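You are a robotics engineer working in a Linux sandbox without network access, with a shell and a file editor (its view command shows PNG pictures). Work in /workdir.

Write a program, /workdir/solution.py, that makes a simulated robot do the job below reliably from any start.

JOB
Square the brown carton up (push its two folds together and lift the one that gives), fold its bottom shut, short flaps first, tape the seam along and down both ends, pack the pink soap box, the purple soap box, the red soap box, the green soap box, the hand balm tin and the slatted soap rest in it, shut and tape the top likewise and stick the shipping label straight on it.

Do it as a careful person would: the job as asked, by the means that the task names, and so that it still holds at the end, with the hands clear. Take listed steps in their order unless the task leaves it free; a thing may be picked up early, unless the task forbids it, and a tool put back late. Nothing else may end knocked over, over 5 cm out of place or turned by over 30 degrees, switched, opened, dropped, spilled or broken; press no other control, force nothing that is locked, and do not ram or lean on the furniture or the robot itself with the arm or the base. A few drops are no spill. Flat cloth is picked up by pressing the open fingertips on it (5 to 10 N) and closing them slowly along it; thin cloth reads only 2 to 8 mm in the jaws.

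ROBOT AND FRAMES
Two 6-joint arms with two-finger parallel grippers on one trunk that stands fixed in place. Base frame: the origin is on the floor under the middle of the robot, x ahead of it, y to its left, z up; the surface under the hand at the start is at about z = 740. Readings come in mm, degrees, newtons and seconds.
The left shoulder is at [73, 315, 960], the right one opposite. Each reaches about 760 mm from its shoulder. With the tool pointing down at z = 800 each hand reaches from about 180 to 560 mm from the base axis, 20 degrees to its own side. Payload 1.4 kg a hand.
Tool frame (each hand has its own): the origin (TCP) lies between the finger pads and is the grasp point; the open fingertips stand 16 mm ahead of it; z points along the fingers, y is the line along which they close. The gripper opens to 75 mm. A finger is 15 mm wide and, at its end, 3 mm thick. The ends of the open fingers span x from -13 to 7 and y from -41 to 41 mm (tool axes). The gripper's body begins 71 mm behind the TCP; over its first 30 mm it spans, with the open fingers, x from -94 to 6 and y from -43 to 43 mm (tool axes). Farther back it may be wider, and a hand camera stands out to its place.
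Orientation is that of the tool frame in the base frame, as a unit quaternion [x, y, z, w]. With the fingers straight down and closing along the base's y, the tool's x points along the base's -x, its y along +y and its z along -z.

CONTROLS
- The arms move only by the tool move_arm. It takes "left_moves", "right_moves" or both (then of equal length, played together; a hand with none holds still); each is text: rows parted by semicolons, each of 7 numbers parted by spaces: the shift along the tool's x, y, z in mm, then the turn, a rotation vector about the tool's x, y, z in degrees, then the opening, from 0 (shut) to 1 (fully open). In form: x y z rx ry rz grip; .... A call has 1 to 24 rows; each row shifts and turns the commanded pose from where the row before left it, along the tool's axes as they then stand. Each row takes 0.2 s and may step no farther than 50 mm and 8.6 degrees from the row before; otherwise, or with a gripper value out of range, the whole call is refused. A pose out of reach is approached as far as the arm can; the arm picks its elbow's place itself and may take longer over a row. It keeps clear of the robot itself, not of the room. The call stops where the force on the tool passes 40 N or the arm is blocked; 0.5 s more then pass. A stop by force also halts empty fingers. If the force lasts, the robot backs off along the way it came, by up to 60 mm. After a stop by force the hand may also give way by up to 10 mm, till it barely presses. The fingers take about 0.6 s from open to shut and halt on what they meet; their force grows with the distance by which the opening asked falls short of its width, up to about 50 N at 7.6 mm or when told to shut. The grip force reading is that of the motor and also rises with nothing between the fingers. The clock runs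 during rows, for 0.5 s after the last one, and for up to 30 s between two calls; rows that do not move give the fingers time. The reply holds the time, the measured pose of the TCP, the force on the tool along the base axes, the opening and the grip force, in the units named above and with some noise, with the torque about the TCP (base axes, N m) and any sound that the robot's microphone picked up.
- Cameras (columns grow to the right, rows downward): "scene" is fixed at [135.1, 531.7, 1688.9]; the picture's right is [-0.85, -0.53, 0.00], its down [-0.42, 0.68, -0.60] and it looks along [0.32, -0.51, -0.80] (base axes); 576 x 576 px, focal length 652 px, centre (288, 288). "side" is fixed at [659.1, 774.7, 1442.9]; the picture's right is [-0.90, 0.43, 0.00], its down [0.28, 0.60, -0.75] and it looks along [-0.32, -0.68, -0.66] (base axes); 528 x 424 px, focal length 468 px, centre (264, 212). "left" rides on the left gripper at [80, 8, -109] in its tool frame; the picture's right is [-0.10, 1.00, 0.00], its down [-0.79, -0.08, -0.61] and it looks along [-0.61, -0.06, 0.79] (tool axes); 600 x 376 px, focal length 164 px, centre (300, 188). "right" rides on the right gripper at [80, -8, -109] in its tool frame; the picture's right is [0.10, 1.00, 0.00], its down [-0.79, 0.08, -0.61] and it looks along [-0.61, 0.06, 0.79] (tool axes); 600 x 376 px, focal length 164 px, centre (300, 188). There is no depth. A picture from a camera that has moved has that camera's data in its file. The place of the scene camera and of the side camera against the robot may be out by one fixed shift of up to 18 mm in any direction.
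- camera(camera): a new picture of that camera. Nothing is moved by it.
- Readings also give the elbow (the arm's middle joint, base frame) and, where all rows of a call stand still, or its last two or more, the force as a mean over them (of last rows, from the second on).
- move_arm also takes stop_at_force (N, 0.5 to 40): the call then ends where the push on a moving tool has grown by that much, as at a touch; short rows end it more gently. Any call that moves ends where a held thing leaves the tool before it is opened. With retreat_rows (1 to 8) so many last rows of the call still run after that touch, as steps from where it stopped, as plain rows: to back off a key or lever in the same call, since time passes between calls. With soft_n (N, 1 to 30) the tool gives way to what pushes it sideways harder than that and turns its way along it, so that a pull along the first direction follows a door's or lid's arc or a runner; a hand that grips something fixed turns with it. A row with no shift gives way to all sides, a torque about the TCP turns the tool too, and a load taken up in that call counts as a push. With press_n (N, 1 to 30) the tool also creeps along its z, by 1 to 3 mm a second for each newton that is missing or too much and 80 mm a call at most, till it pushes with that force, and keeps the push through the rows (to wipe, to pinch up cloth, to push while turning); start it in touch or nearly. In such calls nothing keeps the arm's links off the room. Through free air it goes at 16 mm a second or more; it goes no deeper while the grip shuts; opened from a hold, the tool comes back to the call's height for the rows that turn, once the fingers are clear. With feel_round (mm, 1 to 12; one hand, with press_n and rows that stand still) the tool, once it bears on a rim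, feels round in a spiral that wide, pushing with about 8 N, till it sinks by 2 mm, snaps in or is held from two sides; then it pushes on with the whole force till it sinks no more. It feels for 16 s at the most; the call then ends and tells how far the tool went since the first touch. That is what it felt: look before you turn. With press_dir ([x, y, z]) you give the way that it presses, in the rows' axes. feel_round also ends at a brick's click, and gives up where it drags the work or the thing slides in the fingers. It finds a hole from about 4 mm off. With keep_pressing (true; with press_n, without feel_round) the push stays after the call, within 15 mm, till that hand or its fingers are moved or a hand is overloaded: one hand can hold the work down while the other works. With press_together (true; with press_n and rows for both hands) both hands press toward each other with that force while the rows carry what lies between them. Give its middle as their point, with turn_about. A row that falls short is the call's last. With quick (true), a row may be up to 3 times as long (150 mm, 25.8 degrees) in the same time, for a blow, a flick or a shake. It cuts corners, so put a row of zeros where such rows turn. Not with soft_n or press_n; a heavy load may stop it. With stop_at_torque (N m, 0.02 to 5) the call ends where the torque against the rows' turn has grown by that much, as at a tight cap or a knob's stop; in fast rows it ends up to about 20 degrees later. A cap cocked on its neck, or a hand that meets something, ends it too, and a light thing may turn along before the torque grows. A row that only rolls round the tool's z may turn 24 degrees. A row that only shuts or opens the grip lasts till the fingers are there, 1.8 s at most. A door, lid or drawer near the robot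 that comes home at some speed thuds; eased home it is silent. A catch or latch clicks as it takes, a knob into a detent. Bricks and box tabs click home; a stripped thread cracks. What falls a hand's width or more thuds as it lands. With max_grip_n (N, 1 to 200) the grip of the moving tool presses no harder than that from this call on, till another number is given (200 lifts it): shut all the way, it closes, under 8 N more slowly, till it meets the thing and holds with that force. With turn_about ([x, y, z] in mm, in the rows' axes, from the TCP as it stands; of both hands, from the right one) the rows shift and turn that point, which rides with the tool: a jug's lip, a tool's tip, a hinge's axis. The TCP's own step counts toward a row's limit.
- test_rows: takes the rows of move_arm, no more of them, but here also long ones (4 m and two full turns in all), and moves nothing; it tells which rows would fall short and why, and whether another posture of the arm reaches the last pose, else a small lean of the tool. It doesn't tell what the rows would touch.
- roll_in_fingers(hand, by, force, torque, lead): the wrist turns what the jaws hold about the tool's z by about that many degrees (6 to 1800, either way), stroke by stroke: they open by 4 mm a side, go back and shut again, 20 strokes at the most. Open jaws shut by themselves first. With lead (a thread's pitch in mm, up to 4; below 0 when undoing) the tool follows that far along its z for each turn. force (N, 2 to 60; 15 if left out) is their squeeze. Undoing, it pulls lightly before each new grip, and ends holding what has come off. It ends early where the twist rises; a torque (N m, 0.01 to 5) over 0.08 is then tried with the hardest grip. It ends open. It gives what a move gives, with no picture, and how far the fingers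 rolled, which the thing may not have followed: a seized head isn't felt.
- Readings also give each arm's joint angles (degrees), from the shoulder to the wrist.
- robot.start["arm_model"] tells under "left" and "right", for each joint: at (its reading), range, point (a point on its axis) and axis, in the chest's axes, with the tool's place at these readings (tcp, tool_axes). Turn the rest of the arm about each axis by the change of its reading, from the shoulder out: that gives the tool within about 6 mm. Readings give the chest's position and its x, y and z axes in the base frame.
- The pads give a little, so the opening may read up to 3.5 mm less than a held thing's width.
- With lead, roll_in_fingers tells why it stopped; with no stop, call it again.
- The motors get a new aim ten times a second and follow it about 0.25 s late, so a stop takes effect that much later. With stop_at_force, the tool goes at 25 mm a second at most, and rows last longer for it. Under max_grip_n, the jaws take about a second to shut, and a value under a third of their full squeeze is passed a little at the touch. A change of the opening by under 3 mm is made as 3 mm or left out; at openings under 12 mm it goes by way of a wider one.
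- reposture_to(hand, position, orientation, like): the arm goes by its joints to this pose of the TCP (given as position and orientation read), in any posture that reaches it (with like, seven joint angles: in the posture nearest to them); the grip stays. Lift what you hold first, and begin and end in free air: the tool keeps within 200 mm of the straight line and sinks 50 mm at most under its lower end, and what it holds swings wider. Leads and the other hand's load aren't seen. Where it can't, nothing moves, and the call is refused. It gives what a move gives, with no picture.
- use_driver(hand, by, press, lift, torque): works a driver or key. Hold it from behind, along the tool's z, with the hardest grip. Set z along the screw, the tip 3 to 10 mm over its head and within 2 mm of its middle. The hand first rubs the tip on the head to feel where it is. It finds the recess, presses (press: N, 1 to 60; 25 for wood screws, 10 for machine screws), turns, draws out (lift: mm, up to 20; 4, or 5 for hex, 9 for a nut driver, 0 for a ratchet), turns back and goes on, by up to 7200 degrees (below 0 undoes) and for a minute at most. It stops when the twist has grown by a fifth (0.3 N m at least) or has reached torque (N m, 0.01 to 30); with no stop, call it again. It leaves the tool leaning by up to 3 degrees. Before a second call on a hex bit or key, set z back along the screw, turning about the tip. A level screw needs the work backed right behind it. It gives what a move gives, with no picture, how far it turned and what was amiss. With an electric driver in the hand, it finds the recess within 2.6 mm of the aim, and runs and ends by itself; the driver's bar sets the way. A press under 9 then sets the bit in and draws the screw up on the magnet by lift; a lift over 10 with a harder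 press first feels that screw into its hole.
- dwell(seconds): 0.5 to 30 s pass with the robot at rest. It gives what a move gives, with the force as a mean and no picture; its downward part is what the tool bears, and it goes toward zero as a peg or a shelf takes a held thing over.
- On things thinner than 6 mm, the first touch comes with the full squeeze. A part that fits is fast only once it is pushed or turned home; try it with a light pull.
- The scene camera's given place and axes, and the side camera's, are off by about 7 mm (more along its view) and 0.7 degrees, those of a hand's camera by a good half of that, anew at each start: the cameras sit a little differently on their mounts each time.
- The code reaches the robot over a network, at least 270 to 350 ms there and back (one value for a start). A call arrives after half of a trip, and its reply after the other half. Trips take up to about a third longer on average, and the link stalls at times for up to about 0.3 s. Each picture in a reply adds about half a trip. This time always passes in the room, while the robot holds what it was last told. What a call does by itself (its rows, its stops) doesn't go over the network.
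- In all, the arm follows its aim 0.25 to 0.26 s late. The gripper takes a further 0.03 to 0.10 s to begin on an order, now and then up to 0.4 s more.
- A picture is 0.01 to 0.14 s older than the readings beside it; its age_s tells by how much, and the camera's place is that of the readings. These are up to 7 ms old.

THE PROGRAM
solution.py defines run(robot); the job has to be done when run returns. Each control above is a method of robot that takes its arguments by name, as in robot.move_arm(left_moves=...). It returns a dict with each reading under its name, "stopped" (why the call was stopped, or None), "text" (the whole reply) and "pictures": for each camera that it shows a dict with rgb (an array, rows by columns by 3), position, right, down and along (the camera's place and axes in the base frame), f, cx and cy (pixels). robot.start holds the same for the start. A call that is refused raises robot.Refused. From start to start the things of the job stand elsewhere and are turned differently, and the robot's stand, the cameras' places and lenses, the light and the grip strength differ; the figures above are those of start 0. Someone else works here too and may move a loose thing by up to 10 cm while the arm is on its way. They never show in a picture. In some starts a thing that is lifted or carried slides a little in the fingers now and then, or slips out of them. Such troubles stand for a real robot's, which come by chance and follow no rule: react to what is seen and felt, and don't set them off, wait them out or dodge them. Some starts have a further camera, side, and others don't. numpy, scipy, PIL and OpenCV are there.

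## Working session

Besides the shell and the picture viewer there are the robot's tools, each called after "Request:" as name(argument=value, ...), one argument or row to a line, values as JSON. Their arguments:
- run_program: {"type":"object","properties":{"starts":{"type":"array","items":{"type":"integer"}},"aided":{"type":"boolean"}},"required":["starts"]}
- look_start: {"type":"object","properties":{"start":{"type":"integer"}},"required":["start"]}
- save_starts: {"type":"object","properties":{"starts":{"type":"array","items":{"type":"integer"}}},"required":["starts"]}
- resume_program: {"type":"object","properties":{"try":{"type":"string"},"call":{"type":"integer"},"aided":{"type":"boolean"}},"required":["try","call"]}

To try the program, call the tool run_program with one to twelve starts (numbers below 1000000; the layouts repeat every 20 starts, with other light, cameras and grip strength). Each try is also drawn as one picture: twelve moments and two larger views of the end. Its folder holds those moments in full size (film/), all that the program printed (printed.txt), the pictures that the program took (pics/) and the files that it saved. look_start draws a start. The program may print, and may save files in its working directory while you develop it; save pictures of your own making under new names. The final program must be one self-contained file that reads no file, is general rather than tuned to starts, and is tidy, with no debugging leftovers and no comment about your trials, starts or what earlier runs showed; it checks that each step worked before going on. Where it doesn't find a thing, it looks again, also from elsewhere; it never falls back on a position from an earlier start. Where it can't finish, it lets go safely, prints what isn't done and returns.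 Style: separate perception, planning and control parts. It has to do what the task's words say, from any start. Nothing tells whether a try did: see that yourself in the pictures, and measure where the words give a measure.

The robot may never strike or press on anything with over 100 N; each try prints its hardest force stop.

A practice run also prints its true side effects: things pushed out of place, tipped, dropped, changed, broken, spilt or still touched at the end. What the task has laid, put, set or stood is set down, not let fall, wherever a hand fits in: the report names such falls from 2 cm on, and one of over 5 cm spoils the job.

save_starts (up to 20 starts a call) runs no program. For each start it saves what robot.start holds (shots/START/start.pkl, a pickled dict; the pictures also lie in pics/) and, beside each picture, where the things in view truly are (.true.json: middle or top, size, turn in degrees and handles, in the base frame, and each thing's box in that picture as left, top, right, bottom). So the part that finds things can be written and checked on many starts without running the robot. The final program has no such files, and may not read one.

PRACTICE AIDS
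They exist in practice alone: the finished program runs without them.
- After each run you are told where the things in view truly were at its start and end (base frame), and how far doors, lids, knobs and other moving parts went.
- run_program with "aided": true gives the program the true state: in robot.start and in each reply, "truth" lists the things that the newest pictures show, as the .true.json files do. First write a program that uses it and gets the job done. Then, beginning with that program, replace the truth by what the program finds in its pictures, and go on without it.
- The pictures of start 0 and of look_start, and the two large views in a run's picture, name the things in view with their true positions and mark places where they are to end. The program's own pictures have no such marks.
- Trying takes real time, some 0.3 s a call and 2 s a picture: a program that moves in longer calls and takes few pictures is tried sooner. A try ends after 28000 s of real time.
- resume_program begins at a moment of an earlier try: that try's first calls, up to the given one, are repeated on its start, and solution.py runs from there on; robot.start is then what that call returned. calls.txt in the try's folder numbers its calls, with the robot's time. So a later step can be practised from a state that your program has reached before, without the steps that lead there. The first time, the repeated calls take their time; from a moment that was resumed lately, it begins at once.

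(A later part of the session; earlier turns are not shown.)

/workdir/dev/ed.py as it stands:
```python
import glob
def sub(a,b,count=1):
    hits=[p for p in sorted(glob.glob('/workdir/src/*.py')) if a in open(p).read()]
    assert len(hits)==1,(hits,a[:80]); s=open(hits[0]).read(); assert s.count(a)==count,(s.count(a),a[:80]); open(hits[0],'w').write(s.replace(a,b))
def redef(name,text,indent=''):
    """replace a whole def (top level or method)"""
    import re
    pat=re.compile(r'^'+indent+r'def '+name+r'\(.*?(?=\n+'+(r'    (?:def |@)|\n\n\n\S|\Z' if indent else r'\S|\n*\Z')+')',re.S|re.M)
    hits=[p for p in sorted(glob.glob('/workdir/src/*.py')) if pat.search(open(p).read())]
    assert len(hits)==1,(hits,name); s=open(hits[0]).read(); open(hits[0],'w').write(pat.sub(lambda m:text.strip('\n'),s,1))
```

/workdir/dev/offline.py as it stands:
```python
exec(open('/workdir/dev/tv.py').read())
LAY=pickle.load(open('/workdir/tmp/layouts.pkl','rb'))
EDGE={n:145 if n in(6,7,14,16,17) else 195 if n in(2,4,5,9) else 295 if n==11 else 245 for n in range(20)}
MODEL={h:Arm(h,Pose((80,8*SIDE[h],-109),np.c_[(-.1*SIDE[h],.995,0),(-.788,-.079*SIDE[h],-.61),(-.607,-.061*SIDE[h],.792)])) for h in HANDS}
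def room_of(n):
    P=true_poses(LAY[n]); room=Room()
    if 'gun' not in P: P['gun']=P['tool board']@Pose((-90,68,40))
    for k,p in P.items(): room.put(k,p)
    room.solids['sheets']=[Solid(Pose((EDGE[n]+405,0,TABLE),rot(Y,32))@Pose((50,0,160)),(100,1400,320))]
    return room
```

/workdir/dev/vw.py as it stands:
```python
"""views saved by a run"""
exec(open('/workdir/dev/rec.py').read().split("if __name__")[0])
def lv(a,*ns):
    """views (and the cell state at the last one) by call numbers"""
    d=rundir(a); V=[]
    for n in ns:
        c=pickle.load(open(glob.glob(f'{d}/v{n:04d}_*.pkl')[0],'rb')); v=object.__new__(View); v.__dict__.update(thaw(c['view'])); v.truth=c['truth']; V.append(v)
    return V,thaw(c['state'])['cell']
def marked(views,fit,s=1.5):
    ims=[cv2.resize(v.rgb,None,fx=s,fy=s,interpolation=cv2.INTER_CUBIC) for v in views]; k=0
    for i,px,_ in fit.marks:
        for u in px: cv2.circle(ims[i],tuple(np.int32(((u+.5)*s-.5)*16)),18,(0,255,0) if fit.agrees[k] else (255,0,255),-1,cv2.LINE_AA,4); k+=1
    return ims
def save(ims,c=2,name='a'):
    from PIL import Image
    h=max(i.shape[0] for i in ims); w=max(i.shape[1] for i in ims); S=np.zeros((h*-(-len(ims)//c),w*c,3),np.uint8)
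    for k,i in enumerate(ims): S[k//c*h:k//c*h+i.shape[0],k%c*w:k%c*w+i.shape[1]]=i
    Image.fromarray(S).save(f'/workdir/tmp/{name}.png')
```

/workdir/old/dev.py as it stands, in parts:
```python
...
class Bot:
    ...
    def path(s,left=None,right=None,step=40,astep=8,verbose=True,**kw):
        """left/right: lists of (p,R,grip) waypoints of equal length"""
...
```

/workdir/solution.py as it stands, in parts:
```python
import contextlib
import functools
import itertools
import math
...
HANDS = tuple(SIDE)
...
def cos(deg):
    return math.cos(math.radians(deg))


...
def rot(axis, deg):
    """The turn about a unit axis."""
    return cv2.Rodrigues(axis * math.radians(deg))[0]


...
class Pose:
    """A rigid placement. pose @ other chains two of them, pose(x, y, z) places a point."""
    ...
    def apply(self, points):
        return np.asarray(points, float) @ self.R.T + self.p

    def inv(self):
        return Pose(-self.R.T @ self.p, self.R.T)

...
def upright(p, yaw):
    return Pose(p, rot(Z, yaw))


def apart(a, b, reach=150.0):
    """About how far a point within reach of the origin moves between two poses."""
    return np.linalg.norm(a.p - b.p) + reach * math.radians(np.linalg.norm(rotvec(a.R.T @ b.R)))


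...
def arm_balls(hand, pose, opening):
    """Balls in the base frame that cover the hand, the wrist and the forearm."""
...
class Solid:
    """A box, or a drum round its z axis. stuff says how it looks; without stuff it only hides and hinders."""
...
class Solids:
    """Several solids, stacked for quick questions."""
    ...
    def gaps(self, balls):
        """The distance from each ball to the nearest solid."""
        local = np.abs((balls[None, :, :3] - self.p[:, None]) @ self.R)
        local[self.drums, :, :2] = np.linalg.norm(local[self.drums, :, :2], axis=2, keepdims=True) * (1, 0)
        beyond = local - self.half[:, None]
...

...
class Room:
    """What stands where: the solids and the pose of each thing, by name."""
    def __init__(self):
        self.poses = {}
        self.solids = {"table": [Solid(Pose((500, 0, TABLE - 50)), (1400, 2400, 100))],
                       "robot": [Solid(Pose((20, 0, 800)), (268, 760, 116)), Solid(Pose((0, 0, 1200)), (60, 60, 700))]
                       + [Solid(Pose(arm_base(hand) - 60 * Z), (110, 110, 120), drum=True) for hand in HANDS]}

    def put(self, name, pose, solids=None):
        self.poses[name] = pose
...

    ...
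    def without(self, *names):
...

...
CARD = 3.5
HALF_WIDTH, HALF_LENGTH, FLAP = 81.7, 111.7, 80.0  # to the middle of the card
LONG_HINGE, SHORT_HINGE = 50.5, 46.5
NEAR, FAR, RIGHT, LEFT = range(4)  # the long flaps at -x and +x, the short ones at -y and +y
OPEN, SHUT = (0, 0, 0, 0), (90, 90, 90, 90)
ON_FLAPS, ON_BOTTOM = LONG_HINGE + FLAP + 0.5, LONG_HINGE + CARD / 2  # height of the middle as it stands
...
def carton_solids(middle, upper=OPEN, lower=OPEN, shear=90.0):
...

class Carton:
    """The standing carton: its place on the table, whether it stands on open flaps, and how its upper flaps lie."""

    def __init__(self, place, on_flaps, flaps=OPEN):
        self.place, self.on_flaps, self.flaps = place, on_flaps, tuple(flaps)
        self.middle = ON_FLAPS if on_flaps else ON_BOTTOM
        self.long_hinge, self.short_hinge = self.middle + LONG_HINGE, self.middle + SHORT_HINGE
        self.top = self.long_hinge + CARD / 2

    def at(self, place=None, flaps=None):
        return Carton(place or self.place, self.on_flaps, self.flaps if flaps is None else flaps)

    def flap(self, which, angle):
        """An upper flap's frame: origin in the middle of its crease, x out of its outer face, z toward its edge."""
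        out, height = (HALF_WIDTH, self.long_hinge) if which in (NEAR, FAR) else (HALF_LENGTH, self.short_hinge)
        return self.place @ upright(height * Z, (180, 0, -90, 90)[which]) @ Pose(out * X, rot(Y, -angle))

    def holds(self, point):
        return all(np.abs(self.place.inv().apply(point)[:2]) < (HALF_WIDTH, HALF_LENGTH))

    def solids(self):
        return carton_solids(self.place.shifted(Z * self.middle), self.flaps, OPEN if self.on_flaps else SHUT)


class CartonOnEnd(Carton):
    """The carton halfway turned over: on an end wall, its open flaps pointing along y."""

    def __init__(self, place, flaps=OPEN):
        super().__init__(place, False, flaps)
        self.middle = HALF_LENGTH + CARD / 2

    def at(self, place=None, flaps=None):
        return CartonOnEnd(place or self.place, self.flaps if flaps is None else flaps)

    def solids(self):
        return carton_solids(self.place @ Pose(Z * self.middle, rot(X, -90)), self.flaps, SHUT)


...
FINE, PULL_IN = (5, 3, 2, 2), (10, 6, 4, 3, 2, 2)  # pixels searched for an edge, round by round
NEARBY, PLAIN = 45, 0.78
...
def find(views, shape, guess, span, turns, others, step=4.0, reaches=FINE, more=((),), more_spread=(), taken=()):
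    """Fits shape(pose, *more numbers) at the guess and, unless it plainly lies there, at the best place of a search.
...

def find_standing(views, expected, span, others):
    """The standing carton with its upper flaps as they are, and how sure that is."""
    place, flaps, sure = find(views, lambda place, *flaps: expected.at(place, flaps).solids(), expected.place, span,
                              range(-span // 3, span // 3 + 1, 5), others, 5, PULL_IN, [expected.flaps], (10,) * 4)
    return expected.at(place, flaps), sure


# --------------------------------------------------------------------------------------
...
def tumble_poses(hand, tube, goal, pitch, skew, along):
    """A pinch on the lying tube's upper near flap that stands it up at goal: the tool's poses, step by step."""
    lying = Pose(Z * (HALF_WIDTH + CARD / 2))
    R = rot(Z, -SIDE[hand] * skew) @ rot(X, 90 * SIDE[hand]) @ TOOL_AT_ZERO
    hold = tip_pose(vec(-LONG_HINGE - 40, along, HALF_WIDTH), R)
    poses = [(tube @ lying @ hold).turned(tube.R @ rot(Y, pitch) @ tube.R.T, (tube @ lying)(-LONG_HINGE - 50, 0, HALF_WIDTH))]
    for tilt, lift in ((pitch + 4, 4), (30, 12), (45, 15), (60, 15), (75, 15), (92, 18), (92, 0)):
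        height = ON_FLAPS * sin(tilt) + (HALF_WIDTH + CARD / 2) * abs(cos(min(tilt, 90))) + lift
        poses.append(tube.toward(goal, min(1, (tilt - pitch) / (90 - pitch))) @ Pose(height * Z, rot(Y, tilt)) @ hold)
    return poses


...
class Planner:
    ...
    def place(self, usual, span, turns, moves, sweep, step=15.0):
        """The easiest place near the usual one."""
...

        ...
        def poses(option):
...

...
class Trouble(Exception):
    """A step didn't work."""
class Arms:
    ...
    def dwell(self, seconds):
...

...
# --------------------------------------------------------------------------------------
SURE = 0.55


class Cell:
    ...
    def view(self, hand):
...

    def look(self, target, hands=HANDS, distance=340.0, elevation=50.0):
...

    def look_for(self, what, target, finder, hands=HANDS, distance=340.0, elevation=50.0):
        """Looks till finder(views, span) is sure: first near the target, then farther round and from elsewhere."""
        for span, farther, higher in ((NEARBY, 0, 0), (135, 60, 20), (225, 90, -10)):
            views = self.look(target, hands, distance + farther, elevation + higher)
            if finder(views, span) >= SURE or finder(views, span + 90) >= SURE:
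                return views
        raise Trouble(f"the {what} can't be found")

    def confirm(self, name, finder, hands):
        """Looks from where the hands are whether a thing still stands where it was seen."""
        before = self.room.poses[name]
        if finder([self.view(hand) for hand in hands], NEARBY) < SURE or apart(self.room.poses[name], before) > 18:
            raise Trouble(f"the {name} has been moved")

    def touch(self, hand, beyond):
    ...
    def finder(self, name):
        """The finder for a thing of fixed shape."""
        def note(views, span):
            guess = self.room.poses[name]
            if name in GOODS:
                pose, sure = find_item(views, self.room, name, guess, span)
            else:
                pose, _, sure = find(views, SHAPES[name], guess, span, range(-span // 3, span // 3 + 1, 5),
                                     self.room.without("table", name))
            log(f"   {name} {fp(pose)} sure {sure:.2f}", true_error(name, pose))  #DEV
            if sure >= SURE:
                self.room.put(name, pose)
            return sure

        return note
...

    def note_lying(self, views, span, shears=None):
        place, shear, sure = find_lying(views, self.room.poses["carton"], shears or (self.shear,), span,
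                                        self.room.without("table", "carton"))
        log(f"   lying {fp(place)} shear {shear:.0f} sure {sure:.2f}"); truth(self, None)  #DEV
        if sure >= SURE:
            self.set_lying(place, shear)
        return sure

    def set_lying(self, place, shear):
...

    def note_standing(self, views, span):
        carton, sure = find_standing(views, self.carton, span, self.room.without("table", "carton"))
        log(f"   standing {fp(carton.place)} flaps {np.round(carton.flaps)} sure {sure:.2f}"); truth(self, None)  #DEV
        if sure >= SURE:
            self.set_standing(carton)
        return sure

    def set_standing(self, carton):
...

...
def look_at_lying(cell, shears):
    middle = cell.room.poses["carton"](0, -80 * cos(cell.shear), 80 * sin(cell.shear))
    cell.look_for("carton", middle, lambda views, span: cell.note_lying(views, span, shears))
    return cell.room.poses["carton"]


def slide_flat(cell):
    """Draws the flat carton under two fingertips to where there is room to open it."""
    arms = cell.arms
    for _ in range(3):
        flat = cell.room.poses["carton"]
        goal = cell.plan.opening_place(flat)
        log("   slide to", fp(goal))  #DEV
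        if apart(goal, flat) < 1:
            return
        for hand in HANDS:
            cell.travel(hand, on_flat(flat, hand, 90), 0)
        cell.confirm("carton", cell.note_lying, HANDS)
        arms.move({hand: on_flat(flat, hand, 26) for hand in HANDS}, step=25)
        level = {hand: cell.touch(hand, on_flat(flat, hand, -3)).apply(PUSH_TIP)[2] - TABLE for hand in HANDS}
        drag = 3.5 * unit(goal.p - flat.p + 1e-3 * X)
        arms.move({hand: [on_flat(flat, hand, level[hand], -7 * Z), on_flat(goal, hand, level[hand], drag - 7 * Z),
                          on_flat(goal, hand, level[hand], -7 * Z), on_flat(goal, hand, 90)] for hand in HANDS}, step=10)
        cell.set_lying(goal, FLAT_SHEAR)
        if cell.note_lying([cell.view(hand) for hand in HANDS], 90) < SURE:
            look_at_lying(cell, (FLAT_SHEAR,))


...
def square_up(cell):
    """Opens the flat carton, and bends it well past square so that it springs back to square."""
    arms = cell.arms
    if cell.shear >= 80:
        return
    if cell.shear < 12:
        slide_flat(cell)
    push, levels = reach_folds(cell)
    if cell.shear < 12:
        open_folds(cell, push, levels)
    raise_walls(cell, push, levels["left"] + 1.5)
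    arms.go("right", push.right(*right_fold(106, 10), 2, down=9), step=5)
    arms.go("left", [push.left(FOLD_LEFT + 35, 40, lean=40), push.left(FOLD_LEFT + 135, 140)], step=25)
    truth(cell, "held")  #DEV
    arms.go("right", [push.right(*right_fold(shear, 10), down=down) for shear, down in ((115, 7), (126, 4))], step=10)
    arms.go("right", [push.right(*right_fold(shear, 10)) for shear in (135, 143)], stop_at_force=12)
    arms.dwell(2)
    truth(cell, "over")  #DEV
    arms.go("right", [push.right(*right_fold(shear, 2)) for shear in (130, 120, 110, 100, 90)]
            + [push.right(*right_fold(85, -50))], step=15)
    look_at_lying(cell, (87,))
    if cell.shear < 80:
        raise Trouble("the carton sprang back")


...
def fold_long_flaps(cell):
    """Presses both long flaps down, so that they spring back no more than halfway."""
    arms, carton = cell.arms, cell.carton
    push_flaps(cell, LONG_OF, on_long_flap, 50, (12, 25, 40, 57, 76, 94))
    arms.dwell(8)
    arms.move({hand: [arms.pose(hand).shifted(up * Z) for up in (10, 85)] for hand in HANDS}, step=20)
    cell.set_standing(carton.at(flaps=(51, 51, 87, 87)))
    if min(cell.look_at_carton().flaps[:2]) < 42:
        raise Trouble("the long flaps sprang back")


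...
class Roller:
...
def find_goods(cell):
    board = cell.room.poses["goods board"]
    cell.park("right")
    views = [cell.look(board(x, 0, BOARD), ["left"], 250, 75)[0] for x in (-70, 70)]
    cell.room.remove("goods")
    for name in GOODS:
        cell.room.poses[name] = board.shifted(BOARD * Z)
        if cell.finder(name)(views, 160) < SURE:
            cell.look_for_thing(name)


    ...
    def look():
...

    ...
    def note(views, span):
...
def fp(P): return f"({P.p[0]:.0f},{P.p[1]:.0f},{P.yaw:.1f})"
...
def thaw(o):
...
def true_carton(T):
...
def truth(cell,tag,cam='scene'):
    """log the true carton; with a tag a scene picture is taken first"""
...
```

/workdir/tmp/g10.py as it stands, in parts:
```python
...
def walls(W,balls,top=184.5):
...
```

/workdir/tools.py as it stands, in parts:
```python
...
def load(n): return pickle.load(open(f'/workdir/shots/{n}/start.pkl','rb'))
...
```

```bash
cd /workdir && python3 dev/rec.py 78_4 183 186 r; cat > tmp/a1.py <<'E'
import pickle,sys
sys.path.insert(0,'/workdir')
from solution import *
f=open('runs/078_start4/rec.pkl','rb')
while True:
    try: r=pickle.load(f)
    except EOFError: break
    if r['n'] in(184,185,186):
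        P=Pose(r['right_position'],Rotation.from_quat(r['right_orientation']).as_matrix())
        print(r['n'],P.p,r['right_joint angles'],r['right_elbow'])
        if r['n']==186:
            print(r['text'][-600:])
            b=arm_balls('right',P,65); g=Solids(Room().solids['robot']).gaps(b)
            for i in np.argsort(g)[:4]: print(i,b[i],g[i])
            print(b[-6:]); print(b[:5])
E
python3 tmp/a1.py; grep -h "TRUE" runs/07[68]_start*/log.txt | grep -i "pinched\|hanging" | cut -c1-150; grep -l "meet the robot" runs/*/log.txt | head -30
```

```text
183 r t366.3 [ 264.2 -317.   128.7] aim+ [ 1.2 -0.6  1.8] F [-1.6  0.3 -0.1] w 64.8 
185 r t368.5 [ 263.8 -317.6   73.2] aim+ [ 1.1 -0.5 -7.7] F [-1.3 -0.1  0.2] w 64.8 
186 r t369.5 [ 263.6 -317.7   73.2] aim+ [  2.4  -0.7 -60.4] F [-0.4 -1.1  0.7] w 64.8 
185 [ 261.1 -308.1  832. ] [21.0, -11.7, 0.0, 155.2, 31.3, 102.7, -95.1] [29.0, -312.1, 1218.8]
186 [ 261.  -308.2  832. ] [21.0, -11.7, 0.0, 155.2, 31.3, 102.7, -95.1] [29.0, -312.1, 1218.8]
on: [261.0, -308.2, 832.0]
right_orientation: [0.84, -0.53, 0.115, 0.031]
right_ft_force: [-0.4, -1.1, 0.7]
right_torque: [-0.01, -0.02, 0.0]
right_gripper_width: 64.8
right_gripper_force: 0.2
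right_joint angles: [21.0, -11.7, 0.0, 155.2, 31.3, 102.7, -95.1]
right_elbow: [29.0, -312.1, 1218.8]
right hand out of reach, approached as far as the arm can: row 1 (row 1: the arm would meet the robot's body; short by 16.0 mm and 1.0 degrees)
right joints allow a turn about the tool's z of: [240.0, 0.0]
chest position: [-0.0, -0.1, 959.9]
chest axes: [[1.0, 0.0, 0.0], [0.0, 1.0, 0.0], [0.0, 0.0, 1.0]]
27 [ 178.8 -243.3  872.7   12. ] 16.852907544753588
26 [ 192.6 -277.1  879.    13. ] 30.934492835566942
7 [ 189.5 -235.7  895.8   18. ] 33.86028205833357
24 [ 201.7 -291.3  864.5   13. ] 35.18404534054115
[[ 266.5 -221.4  988.2   33. ]
 [ 210.  -242.9 1057.1   48. ]
 [  29.  -311.8 1218.6   55. ]
 [  74.2 -294.6 1178.2   42. ]
 [ 119.5 -277.3 1137.8   42. ]
 [ 164.8 -260.1 1097.4   42. ]]
[[ 276.9 -361.1  959.3   20. ]
 [ 262.1 -329.   948.1    9. ]
 [ 249.7 -302.5  941.3    9. ]
 [ 223.6 -248.5  938.7   33. ]
 [ 217.2 -241.5  977.5   36. ]]
      [92] TRUE pinched (392,-19,0.8) z84 up[-0.8  0.  57. ] BBF=-13 shear 90.1
      [94] TRUE hanging (364,6,0.5) z143 up[-57.    0.5   1.1] BBF=-2 shear 89.9
      [95] TRUE pinched (378,-24,-12.5) z84 up[-0.1 -0.  57. ] BBF=-19 shear None
      [97] TRUE hanging (381,1,-7.1) z136 up[-56.9  -0.6   2.5] BBF=-5 shear None
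      [79] TRUE pinched (373,1,-2.2) z84 up[-0.  -0.5 57. ] BBF=-19 shear 91.4
      [81] TRUE hanging (336,5,5.4) z138 up[-56.9  -0.6   3.8] BBF=-6 shear 88.2
      [79] TRUE pinched (394,-2,1.4) z84 up[-0.6  0.1 57. ] BBF=-19 shear 89.6
      [81] TRUE hanging (367,10,-1.2) z138 up[-56.9   1.2   3.2] BBF=-5 shear 85.3
      [97] TRUE pinched (378,-24,-13.0) z84 up[-0.1  0.1 57. ] BBF=-18 shear None
      [99] TRUE hanging (381,2,-7.2) z135 up[-57.   -0.3   2.3] BBF=-4 shear None
      [80] TRUE pinched (376,2,-2.5) z84 up[ 0.  -0.3 57. ] BBF=-19 shear 90.8
      [82] TRUE hanging (336,5,5.3) z137 up[-56.9  -0.5   3.5] BBF=-5 shear 88.1
runs/040_start3/log.txt
runs/064_start37/log.txt
runs/078_start4/log.txt
```

```bash
cd /workdir && for d in runs/076_start* runs/078_start*; do echo $d; sed -n '/== 1 /,/== 4 /p' $d/log.txt | grep "TRUE\|^==" | sed -n '/TRUE up/,$p' | sed 's/.*\[\([0-9]*\)\] TRUE \([a-z]*\).*shear \(.*\)/\1:\2:\3/; s/== \([0-9]\).*t=\([0-9]*\).*/|\1 t\2/' | uniq | tr '\n' ' '; echo; done; cat dev/dryrun.py
```

```text
runs/076_start3
73:up:105.1 76:held:122.0 80:over:135.0 85::90.7 |2 t174 92:pinched:90.1 94:hanging:89.9 101::88.7 |3 t208 107::88.7 109::88.8 111::88.9 113::88.9 115::88.9 117::88.9 119::88.9 121::88.9 123::88.9 129::88.9 |4 t246 
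runs/076_start37
70:up:106.5 73:held:121.2 77:over:135.0 82::90.6 |2 t169 90::89.6 95:pinched:None 97:hanging:None 104::88.3 |3 t221 110::88.3 112::89.0 114::89.1 116::89.1 118::89.1 120::89.1 122::89.1 124::89.0 126::89.0 132::89.0 |4 t258 
runs/076_start4
60:up:105.8 63:held:121.0 67:over:135.0 72::90.5 |2 t153 79:pinched:91.4 81:hanging:88.2 88::88.6 |3 t191 94::88.7 96::88.7 98::88.7 100::88.7 102::88.7 104::88.7 106::88.7 108::88.7 110::88.7 116::88.7 |4 t228 
runs/078_start3
60:up:105.3 63:held:122.7 67:over:134.7 72::90.1 |2 t152 76::90.1 79:pinched:89.6 81:hanging:85.3 88::82.8 92::82.8 96::82.8 |3 t199 101::82.8 102:trouble:82.8 110::82.8 114::82.8 115:trouble:82.8 121::82.8 125::82.8 126:trouble:82.8 132::82.8 136::82.8 137:trouble:82.8 
runs/078_start37
70:up:106.4 73:held:121.4 77:over:135.0 82::90.6 |2 t169 90::89.8 94::None 97:pinched:None 99:hanging:None 106::88.8 |3 t224 111::88.8 122::88.1 128::88.1 |4 t259 
runs/078_start4
60:up:106.5 63:held:119.3 67:over:135.0 72::90.5 |2 t154 77::90.5 80:pinched:90.8 82:hanging:88.1 89::88.5 |3 t192 94::88.5 105::88.5 111::88.6 |4 t227 
"""kinematic dry run on a layout: perfect arms, vision replaced by expectation. python3 dev/dryrun.py 3 16"""
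exec(open('/workdir/dev/offline.py').read())
from dry import Fake
import glob
for _f in sorted(glob.glob('/workdir/src/[j-x]_*.py')): exec(open(_f).read().replace('raise Trouble(','Trouble(').replace('span < 340','True'))
import tools
def dry(n,verbose=False):
    global log,truth,keep_view,log_things,log_gun,log_label,true_error,find_thing
    log=print if verbose else (lambda *a:None); truth=keep_view=log_things=log_gun=log_label=true_error=lambda *a:None
    f=Fake(tools.load(n)); f.start['pictures']=tools.load(n)['pictures']; cell=Cell(f); r=room_of(n)
    r.solids['sheets']=[Solid(Pose((EDGE[n]+(403 if n==16 else 440),0,TABLE),rot(Y,32))@Pose((50,0,160)),(100,1400,320))]
    cell.room.poses.update(r.poses); cell.room.solids.update(r.solids); C=r.poses['carton']; cell.set_lying(upright(C.p,wrap(C.yaw,180)),2)
    cell.view=lambda h:None; cell.note_lying=cell.note_standing=lambda *a:1; cell.look_for=lambda *a,**k:0; cell.finder=lambda *a:(lambda *a:1); find_thing=lambda *a:1; cell.gun_home=r.poses['gun']; cell.pinch=lambda h,w,a,b,**k:cell.arms.grip(h,(a+b)/2)
    if 'dry_patch' in globals(): dry_patch(cell)
    cell.arms.go('left',parked('left')); cell.arms.go('right',parked('right')); out=[]
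    for step in STEPS[1:]:
        f.trace=[]; t0=time.time(); n0=f.r['time_s']
        log('==',step.__name__); keep={k:r.poses[k] for k in GOODS}; step(cell); [cell.room.put(k,v) for k,v in keep.items() if step is find_goods]; O={k:Solids(v) for k,v in cell.room.solids.items() if k not in('carton','table','gun','goods') and v and k not in GOODS}; m=99; g=(99,''); gg=99
        for t in f.trace[::2]:
            P={h:cell.arms.model[h].true(Pose(t[h+'_position'],Rotation.from_quat(t[h+'_orientation']).as_matrix())) for h in HANDS}
            B={h:arm_balls(h,P[h],t[h+'_gripper_width']) for h in HANDS}; gg=min(gg,ball_gap(*B.values()))
            if verbose:
                for h in HANDS:
                    if cell.arms.model[h].margin(P[h])<3: print('  LOW',t['time_s'],h,P[h].p,cell.arms.model[h].joints(P[h]))
            for h in HANDS: m=min(m,cell.arms.model[h].margin(P[h])); g=min(g,*[(o.gap(B[h]),k) for k,o in O.items()])
        if verbose or m<4 or g[0]<8 or gg<8: out.append(f"{step.__name__[:11]} m{m:.0f} g{g[0]:.0f}{g[1][:2]} a{gg:.0f}")
    print(n,*out,f"{f.r['time_s']:.0f}s",sep=' | ')
if __name__=='__main__':
    if os.path.exists('/workdir/dev/drypatch.py'): exec(open('/workdir/dev/drypatch.py').read())
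    for n in sys.argv[1:]:
        if n!='-v': dry(int(n),'-v' in sys.argv)
```

```bash
cd /workdir && for d in runs/076_start* runs/077_start3 runs/078_start37 runs/078_start4; do echo $d; sed -n '/== [4-9] \|== 1[0-9] /,$p' $d/log.txt | grep "TRUE\|^==" | sed 's/.*\[\([0-9]*\)\] TRUE \([a-z0-9]*\).*shear \(.*\)/\2:\3/; s/== \([0-9]*\).*t=\([0-9]*\).*/|\1/' | uniq | tr '\n' ' ' | cut -c1-700; echo; done; ./lg 78 37 "== 5" | grep -v "roller" | head -44
```

```text
runs/076_start3
|4 t45:None t60:None :88.1 |5 carried:88.2 t35:87.6 :87.6 |6 :87.6 :87.8 |7 |8 shut:87.7 beside:87.7 fail:87.8 

runs/076_start37
|4 t45:None t60:None :88.3 |5 carried:87.8 t35:87.6 :88.3 |6 :88.1 :87.7 :87.8 :87.6 :87.9 |7 |8 shut:87.8 beside:87.8 :87.8 |9 clamped:None turned:None fail:87.8 

runs/076_start4
|4 t45:None t60:None :88.0 |5 carried:87.6 t35:88.0 :87.6 |6 :87.6 :87.8 :88.1 :88.0 |7 fail:88.0 

runs/077_start3
|6 :87.6 :87.9 :87.8 |7 |8 shut:87.7 beside:87.7 :87.7 |9 clamped:None turned:87.7 :87.7 |10 clamped:87.7 turned:87.7 :None |11 carried:None :87.7 |12 |13 |14 |15 |16 fail:None 

runs/078_start37
|4 :None t45:None t60:None :87.6 |5 :87.6 carried:87.6 t35:87.6 :87.6 |6 :87.6 |7 |8 shut:87.6 beside:87.6 :87.6 |9 :None clamped:None turned:87.6 :87.6 |10 :87.6 trouble:87.6 :87.6 trouble:87.6 :87.6 trouble:87.6 :87.6 trouble:87.6 

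runs/078_start4
|4 :None t45:None t60:None :88.1 |5 :88.1 carried:87.6 t35:88.1 :87.9 |6 :87.9 :87.6 |7 |8 trouble:87.6 :87.6 trouble:87.6 :87.6 trouble:87.6 :87.6 trouble:87.6 

#### 078_start37
== 5 turn_to_tape [147] t=294.5 real 315
 taping place (415,-25,65.0)
 standing (375,0,-6.5) flaps [-2 32 92 97] sure 0.72
 [150] TRUE (378,2,-7.3) z131 up[-57 0 0] flaps -2 33 93 94 shear 87.6
 [155] TRUE carried (415,-26,64.0) z131 up[-57 0.1 -0.1] flaps -0 33 93 94 shear 87.6
 [158] TRUE t35 (415,-24,64.2) z132 up[-57 -0 -0.2] flaps 34 33 93 94 shear 87.6
 standing (409,-22,64.8) flaps [16 33 83 89] sure 0.80
 [165] TRUE (414,-24,63.9) z131 up[-57 0 0] flaps 16 33 93 94 shear 87.6
== 6 fold_long_flaps [166] t=328.1 real 361
 standing (412,-25,64.3) flaps [17 32 83 89] sure 0.80
 [170] TRUE (414,-25,63.3) z131 up[-57 0 0] flaps 16 33 ? 94 shear 87.6
 flaps 94 [-8 -0.7 -4 ] [-1.3 -2.1 0.5]
 [178] TRUE (414,-25,63.3) z131 up[-57 0 0.1] flaps 90 90 ? 94 shear 87.6
 standing (410,-22,64.8) flaps [53 53 87 87] sure 0.81
 [184] TRUE (414,-25,64.1) z131 up[-57 0 -0] flaps 53 53 93 94 shear 87.6
== 7 fetch_gun [185] t=362.1 real 403
 regrasp at (240,-328,-95.0) 1.00
 gun (287,-321,-8.8) sure 0.67 err [-4.1 -0.5 1.2] z40
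 gun (238,-333,-95.2) sure 0.66 err [-2.5 0 -0.2] z40
== 8 tape_seam [198] t=387.4 real 439
 gun (237,-333,-94.9) sure 0.74 err [-2.8 0.1 0.1] z40
 holds at [-0.1 69.2 -8.8]
 [211] TRUE shut (414,-25,63.9) z131 up[-57 -0 -0.2] flaps 90 90 93 94 shear 87.6
 [226] TRUE beside (414,-25,63.8) z131 up[-57 -0 -0.1] flaps 90 90 93 94 shear 87.6
 TEXT[233] ['heard: snap']
 gun (233,-339,-95.2) sure 0.76 err [-2.7 1.1 0.8] z40
 standing (409,-24,64.8) flaps [86 84 85 90] sure 0.82
 [247] TRUE (414,-26,63.8) z131 up[-57 0 0] flaps 90 90 93 94 shear 87.6
== 9 turn_on_end [248] t=489.2 real 599
 turning place (400,0,75.0)
 standing (410,-24,62.1) flaps [88 87 87 89] sure 0.71
 [252] TRUE (414,-26,63.2) z131 up[-57 -0 -0] flaps 90 90 93 94 shear None
 clamped [79.8 -2.7 129.8] [-82.3 4.5 121.6]
 [255] TRUE clamped (414,-26,62.4) z132 up[-57 0 0.2] flaps 90 90 93 94 shear None
 turned [84.1 -1 136.8] [-80.1 -0.1 138.4]
 [258] TRUE turned (402,4,74.3) z138 up[2.7 56.9 1 ] LBF=93 RBF=92 shear 87.6
 standing (388,3,75.5) flaps [-1 -3 0 -4] sure 0.70
 [265] TRUE (392,4,75.1) z113 up[-0.1 57 1 ] LBF=92 shear 87.6
== 10 turn_top_up [266] t=520.9 real 635
 turning place (400,0,80.0)
 standing (389,8,76.4) flaps [-1 -3 3 -0] sure 0.52
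 [270] TRUE (392,4,75.1) z113 up[-0.1 57 1 ] LBF=92 shear 87.6
!! [270] the carton has been moved ['turn_top_up:2038', 'roll_over:2015']
```

```bash
cd /workdir && cat > tmp/e1.py <<'E'
exec(open('/workdir/dev/ed.py').read())
sub("Solid(Pose((20, 0, 800)), (268, 760, 116))","Solid(Pose((20, 0, 804)), (292, 760, 124))")
redef("Carton",'''class Carton:
    """The standing carton: its place on the table, whether it stands on open flaps, how its upper flaps lie,
    and the angle between its walls."""

    def __init__(self, place, on_flaps, flaps=OPEN):
        self.place, self.on_flaps, self.flaps, self.shear = place, on_flaps, tuple(flaps), 90.0
        self.middle = ON_FLAPS if on_flaps else ON_BOTTOM
        self.long_hinge, self.short_hinge = self.middle + LONG_HINGE, self.middle + SHORT_HINGE
        self.top = self.long_hinge + CARD / 2

    def at(self, place=None, flaps=None, shear=None):
        carton = copy.copy(self)
        carton.place, carton.shear = place or self.place, shear or self.shear
        carton.flaps = self.flaps if flaps is None else tuple(flaps)
        return carton

    def flap(self, which, angle):
        """An upper flap's frame: origin in the middle of its crease, x out of its outer face, z toward its edge."""
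        out, height = (HALF_WIDTH, self.long_hinge) if which in (NEAR, FAR) else (HALF_LENGTH, self.short_hinge)
        return self.place @ upright(height * Z, (180, 0, -90, 90)[which]) @ Pose(out * X, rot(Y, -angle))

    def holds(self, point):
        return all(np.abs(self.place.inv().apply(point)[:2]) < (HALF_WIDTH, HALF_LENGTH))

    def attitude(self):
        return Pose(Z * self.middle)

    def solids(self):
        middle = self.place @ self.attitude() @ Pose(Y * HALF_WIDTH * cos(self.shear))
        return carton_solids(middle, self.flaps, OPEN if self.on_flaps else SHUT, self.shear)
''')
redef("CartonOnEnd",'''class CartonOnEnd(Carton):
    """The carton halfway turned over: on an end wall, its open flaps pointing along y."""

    def __init__(self, place):
        super().__init__(place, on_flaps=False)
        self.middle = HALF_LENGTH + CARD / 2

    def attitude(self):
        return Pose(Z * self.middle, rot(X, -90) @ rot(Z, 90 - self.shear))
''')
sub("import contextlib\n","import contextlib\nimport copy\n")
redef("find_standing",'''def find_standing(views, expected, span, others):
    """The standing carton with its upper flaps and its walls as they are, and how sure that is."""
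    place, (shear, *flaps), sure = find(views, lambda place, shear, *flaps: expected.at(place, flaps, shear).solids(),
                                        expected.place, span, range(-span // 3, span // 3 + 1, 5), others, 5, PULL_IN,
                                        [(expected.shear, *expected.flaps)], (3, 10, 10, 10, 10))
    return expected.at(place, flaps, shear), sure
''')
sub("((pitch + 4, 4), (30, 12), (45, 15), (60, 15), (75, 15), (92, 18), (92, 0))","((pitch + 4, 4), (30, 14), (45, 21), (60, 26), (75, 28), (92, 28), (92, 0))")
sub('''    arms.dwell(2)
    truth(cell, "over")''','''    arms.dwell(8)
    truth(cell, "over")''')
sub("SURE = 0.55\n","SURE, FAIRLY_SURE = 0.55, 0.4\n")
redef("look_for",'''    def look_for(self, what, target, finder, hands=HANDS, distance=340.0, elevation=50.0):
        """Looks till finder(views, span, least) is sure: first near the target, then farther round and from elsewhere."""
        for span, farther, higher, least in ((NEARBY, 0, 0, SURE), (135, 60, 20, SURE), (225, 90, -10, FAIRLY_SURE)):
            views = self.look(target, hands, distance + farther, elevation + higher)
            if finder(views, span) or finder(views, span + 90, least):
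                return views
        raise Trouble(f"the {what} can't be found")
''','    ')
redef("confirm",'''    def confirm(self, name, finder, hands):
        """Looks from where the hands are whether a thing still stands where it was seen."""
        before, views = self.room.poses[name], [self.view(hand) for hand in hands]
        if not (finder(views, NEARBY) or finder(views, 135, FAIRLY_SURE)) or apart(self.room.poses[name], before) > 18:
            raise Trouble(f"the {name} has been moved")
''','    ')
sub("        def note(views, span):\n            guess = self.room.poses[name]","        def note(views, span, least=SURE):\n            guess = self.room.poses[name]")
sub('''            if sure >= SURE:
                self.room.put(name, pose)
            return sure
''','''            if sure >= least:
                self.room.put(name, pose)
            return sure >= least
''')
sub("def note_lying(self, views, span, shears=None):","def note_lying(self, views, span, least=SURE, shears=None):")
sub('''        if sure >= SURE:
            self.set_lying(place, shear)
        return sure
''','''        if sure >= least:
            self.set_lying(place, shear)
        return sure >= least
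''')
sub("def note_standing(self, views, span):","def note_standing(self, views, span, least=SURE):")
sub('''flaps {np.round(carton.flaps)} sure {sure:.2f}"); truth(self, None)  #DEV
        if sure >= SURE:
            self.set_standing(carton)
        return sure
''','''flaps {np.round(carton.flaps)} sh {carton.shear:.1f} sure {sure:.2f}"); truth(self, None)  #DEV
        if sure >= least:
            self.set_standing(carton)
        return sure >= least
''')
sub("lambda views, span: cell.note_lying(views, span, shears)","functools.partial(cell.note_lying, shears=shears)")
sub("if cell.note_lying([cell.view(hand) for hand in HANDS], 90) < SURE:","if not cell.note_lying([cell.view(hand) for hand in HANDS], 90):")
sub("if cell.finder(name)(views, 160) < SURE:","if not cell.finder(name)(views, 160):")
sub("    def note(views, span):\n        others, found","    def note(views, span, least=SURE):\n        others, found")
sub('''        if sure >= SURE:
            keep()
        return sure
''','''        if sure >= least:
            keep()
        return sure >= least
''')
E
python3 tmp/e1.py && ./mk && cat dev/ed.py dev/vw.py && cat > tmp/a2.py <<'E'
import sys,glob,pickle
sys.path.insert(0,'/workdir')
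from solution import *
for run,ns in (('078_start3',(87,88)),('078_start3',(100,101)),('078_start37',(269,270)),('078_start37',(264,265)),('078_start37',(246,247)),('078_start37',(183,184))):
    V=[];
    for n in ns:
        d=pickle.load(open(glob.glob(f'runs/{run}/v{n:04d}_*.pkl')[0],'rb')); v=object.__new__(View); v.__dict__.update(thaw(d['view'])); V.append(v); c=thaw(d['state']['cell'])
    c['carton'].shear=90.
    t=time.time(); k,s=find_standing(V,c['carton'],45,c['room'].without('table','carton')); C=true_carton(d['truth'])
    print(run,ns,fp(k.place),np.round(k.flaps),round(k.shear,1),round(s,2),C.p,round(time.time()-t,1))
E
python3 tmp/a2.py
```

```text
Traceback (most recent call last):
  File "/workdir/tmp/e1.py", line 3, in <module>
    redef("Carton",'''class Carton:
    ~~~~~^^^^^^^^^^^^^^^^^^^^^^^^^^
  File "<string>", line 10, in redef
AssertionError: ([], 'Carton')
python3.13: can't open file '/workdir/tmp/a2.py': [Errno 2] No such file or directory
```

```bash
cd /workdir && cat dev/ed.py dev/vw.py
```

```text
import glob
def sub(a,b,count=1):
    hits=[p for p in sorted(glob.glob('/workdir/src/*.py')) if a in open(p).read()]
    assert len(hits)==1,(hits,a[:80]); s=open(hits[0]).read(); assert s.count(a)==count,(s.count(a),a[:80]); open(hits[0],'w').write(s.replace(a,b))
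def redef(name,text,indent=''):
    """replace a whole def (top level or method)"""
    import re
    pat=re.compile(r'^'+indent+r'def '+name+r'\(.*?(?=\n+'+(r'    (?:def |@)|\n\n\n\S|\Z' if indent else r'\S|\n*\Z')+')',re.S|re.M)
    hits=[p for p in sorted(glob.glob('/workdir/src/*.py')) if pat.search(open(p).read())]
    assert len(hits)==1,(hits,name); s=open(hits[0]).read(); open(hits[0],'w').write(pat.sub(lambda m:text.strip('\n'),s,1))
"""views saved by a run"""
exec(open('/workdir/dev/rec.py').read().split("if __name__")[0])
def lv(a,*ns):
    """views (and the cell state at the last one) by call numbers"""
    d=rundir(a); V=[]
    for n in ns:
        c=pickle.load(open(glob.glob(f'{d}/v{n:04d}_*.pkl')[0],'rb')); v=object.__new__(View); v.__dict__.update(thaw(c['view'])); v.truth=c['truth']; V.append(v)
    return V,thaw(c['state'])['cell']
def marked(views,fit,s=1.5):
    ims=[cv2.resize(v.rgb,None,fx=s,fy=s,interpolation=cv2.INTER_CUBIC) for v in views]; k=0
    for i,px,_ in fit.marks:
        for u in px: cv2.circle(ims[i],tuple(np.int32(((u+.5)*s-.5)*16)),18,(0,255,0) if fit.agrees[k] else (255,0,255),-1,cv2.LINE_AA,4); k+=1
    return ims
def save(ims,c=2,name='a'):
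    from PIL import Image
    h=max(i.shape[0] for i in ims); w=max(i.shape[1] for i in ims); S=np.zeros((h*-(-len(ims)//c),w*c,3),np.uint8)
    for k,i in enumerate(ims): S[k//c*h:k//c*h+i.shape[0],k%c*w:k%c*w+i.shape[1]]=i
    Image.fromarray(S).save(f'/workdir/tmp/{name}.png')
```

```bash
cd /workdir && sed -i "s/r'^'+indent+r'def '+name+r'\\\\(.\*?/r'^'+indent+r'(?:def|class) '+name+r'[(:].*?/" dev/ed.py && grep -n "pat=" dev/ed.py && sed -i '2d' tmp/e1.py && python3 tmp/e1.py && ./mk && cat > tmp/a2.py <<'E'
exec(open('/workdir/dev/vw.py').read())
for run,ns in (('78_3',(87,88)),('78_3',(100,101)),('78_37',(269,270)),('78_37',(264,265)),('78_37',(246,247)),('78_37',(183,184))):
    V,c=lv(run,*ns)
    c['carton'].shear=90.
    t=time.time(); k,s=find_standing(V,c['carton'],45,c['room'].without('table','carton')); C=true_carton(V[-1].truth)
    print(run,ns,fp(k.place),np.round(k.flaps),round(k.shear,1),round(s,2),C.p,round(time.time()-t,1))
E
python3 tmp/a2.py
```

```text
8:    pat=re.compile(r'^'+indent+r'(?:def|class) '+name+r'[(:].*?(?=\n+'+(r'    (?:def |@)|\n\n\n\S|\Z' if indent else r'\S|\n*\Z')+')',re.S|re.M)
78_3 (87, 88) (366,9,-0.1) [-1. -4. -2. -0.] 83.1 0.89 [365.5   8.8 871.3] 0.2
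78_3 (100, 101) (365,9,-0.0) [ 1. -4.  1. -3.] 83.8 0.89 [365.5   8.8 871.3] 0.1
78_37 (269, 270) (388,6,76.1) [ 0. -4.  3. -1.] 92.2 0.67 [391.8   4.3 853.4] 0.3
78_37 (264, 265) (389,5,75.1) [0. 0. 1. 0.] 92.3 0.81 [391.8   4.3 853.4] 0.2
78_37 (246, 247) (411,-25,64.9) [86. 87. 86. 83.] 88.1 0.88 [414.  -26.2 871.3] 0.1
78_37 (183, 184) (412,-24,64.8) [52. 54. 87. 83.] 87.8 0.88 [414.5 -24.5 871.2] 0.1
```

```bash
cd /workdir && (python3 dev/dryrun.py 0 1 2 3 4 5 6 7 8 9 > tmp/d1.txt 2>&1 & python3 dev/dryrun.py 10 11 12 13 14 15 16 17 18 19 > tmp/d2.txt 2>&1; wait); cat tmp/d1.txt tmp/d2.txt | cut -c1-260
```

```text
0 | tape_seam m8 g8to a31 | pack the ha m10 g7go a99 | pack the sl m10 g6go a99 | hold_and_fo m10 g76ro a-2 | tape_seam m10 g8to a31 | stick_label m10 g2fe a59 | 490s
1 | tape_seam m8 g8to a31 | pack the ha m10 g7go a99 | pack the sl m10 g6go a99 | hold_and_fo m10 g76ro a-2 | tape_seam m10 g8to a30 | stick_label m10 g-3fe a59 | 490s
2 | tape_seam m8 g8to a31 | pack the ha m10 g7go a99 | pack the sl m10 g6go a99 | hold_and_fo m10 g76ro a-2 | tape_seam m10 g8to a31 | stick_label m10 g-3fe a59 | 515s
3 | tape_seam m8 g8to a31 | pack the ha m10 g7go a99 | pack the sl m10 g6go a99 | hold_and_fo m10 g76ro a-2 | tape_seam m10 g8to a30 | stick_label m10 g1fe a59 | 490s
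4 | tape_seam m5 g8to a30 | pack the ha m10 g7go a99 | pack the sl m10 g6go a99 | hold_and_fo m10 g76ro a-2 | tape_seam m10 g8to a31 | stick_label m10 g2fe a54 | 504s
5 | square_up m10 g5go a99 | tape_seam m8 g8to a31 | pack the ha m10 g7go a99 | pack the sl m10 g6go a99 | hold_and_fo m10 g76ro a-2 | tape_seam m10 g8to a31 | stick_label m9 g1fe a54 | 499s
6 | tape_seam m8 g8to a31 | pack the ha m10 g7go a99 | pack the sl m10 g6go a99 | hold_and_fo m10 g76ro a-2 | tape_seam m10 g8to a31 | stick_label m10 g2fe a55 | 516s
7 | square_up m10 g0ro a94 | tape_seam m8 g8to a31 | pack the ha m10 g7go a99 | pack the sl m10 g6go a99 | hold_and_fo m10 g76ro a-2 | tape_seam m10 g8to a31 | stick_label m10 g2fe a55 | 522s
8 | tape_seam m8 g8to a31 | pack the ha m10 g7go a99 | pack the sl m10 g6go a99 | hold_and_fo m10 g84ro a-2 | tape_seam m10 g8to a31 | stick_label m10 g-3fe a58 | 489s
9 | tape_seam m8 g8to a31 | pack the ha m10 g7go a99 | pack the sl m10 g6go a99 | hold_and_fo m10 g76ro a-2 | tape_seam m10 g8to a31 | stick_label m10 g-3fe a55 | 504s
10 | square_up m10 g6to a99 | tape_seam m8 g8to a31 | pack the ha m10 g7go a99 | pack the sl m10 g6go a99 | hold_and_fo m10 g76ro a-2 | tape_seam m10 g8to a30 | stick_label m10 g1fe a59 | 490s
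11 | tape_seam m8 g8to a31 | pack the ha m10 g7go a99 | pack the sl m10 g6go a99 | hold_and_fo m10 g76ro a-2 | tape_seam m10 g8to a31 | stick_label m10 g-3fe a59 | 488s
12 | tape_seam m8 g8to a31 | pack the ha m10 g7go a99 | pack the sl m10 g6go a99 | hold_and_fo m10 g76ro a-2 | tape_seam m10 g8to a31 | stick_label m10 g-3fe a55 | 498s
13 | tape_seam m8 g8to a31 | pack the ha m10 g7go a99 | pack the sl m10 g6go a99 | hold_and_fo m10 g76ro a-2 | tape_seam m10 g8to a30 | stick_label m10 g1fe a57 | 488s
14 | tape_seam m8 g8to a31 | pack the ha m10 g7go a99 | pack the sl m10 g6go a99 | hold_and_fo m10 g91ro a-2 | tape_seam m0 g8to a32 | stick_label m10 g2fe a56 | 502s
15 | tape_seam m8 g8to a31 | pack the gr m2 g8go a99 | pack the ha m10 g7go a99 | pack the sl m10 g6go a99 | hold_and_fo m10 g76ro a-2 | tape_seam m10 g8to a31 | stick_label m10 g2fe a55 | 498s
16 | square_up m10 g8go a98 | tape_seam m0 g8to a32 | turn_on_end m-0 g5ro a99 | pack the ha m10 g7go a99 | pack the sl m10 g6go a99 | hold_and_fo m10 g76ro a-2 | tape_seam m10 g6ro a30 | stick_label m10 g-3fe a47 | 514s
17 | square_up m10 g-1ro a93 | stand_up m6 g1ro a99 | tape_seam m8 g8to a31 | pack the ha m10 g7go a99 | pack the sl m10 g6go a99 | hold_and_fo m10 g76ro a-2 | tape_seam m10 g8to a31 | stick_label m10 g1fe a54 | 523s
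18 | tape_seam m8 g8to a31 | pack the ha m10 g7go a99 | pack the sl m10 g6go a99 | hold_and_fo m10 g76ro a-2 | tape_seam m10 g8to a31 | stick_label m10 g-3fe a55 | 485s
19 | tape_seam m8 g8to a31 | pack the ha m10 g7go a99 | pack the sl m10 g6go a99 | hold_and_fo m10 g76ro a-2 | tape_seam m10 g8to a30 | stick_label m10 g-3fe a59 | 495s
```

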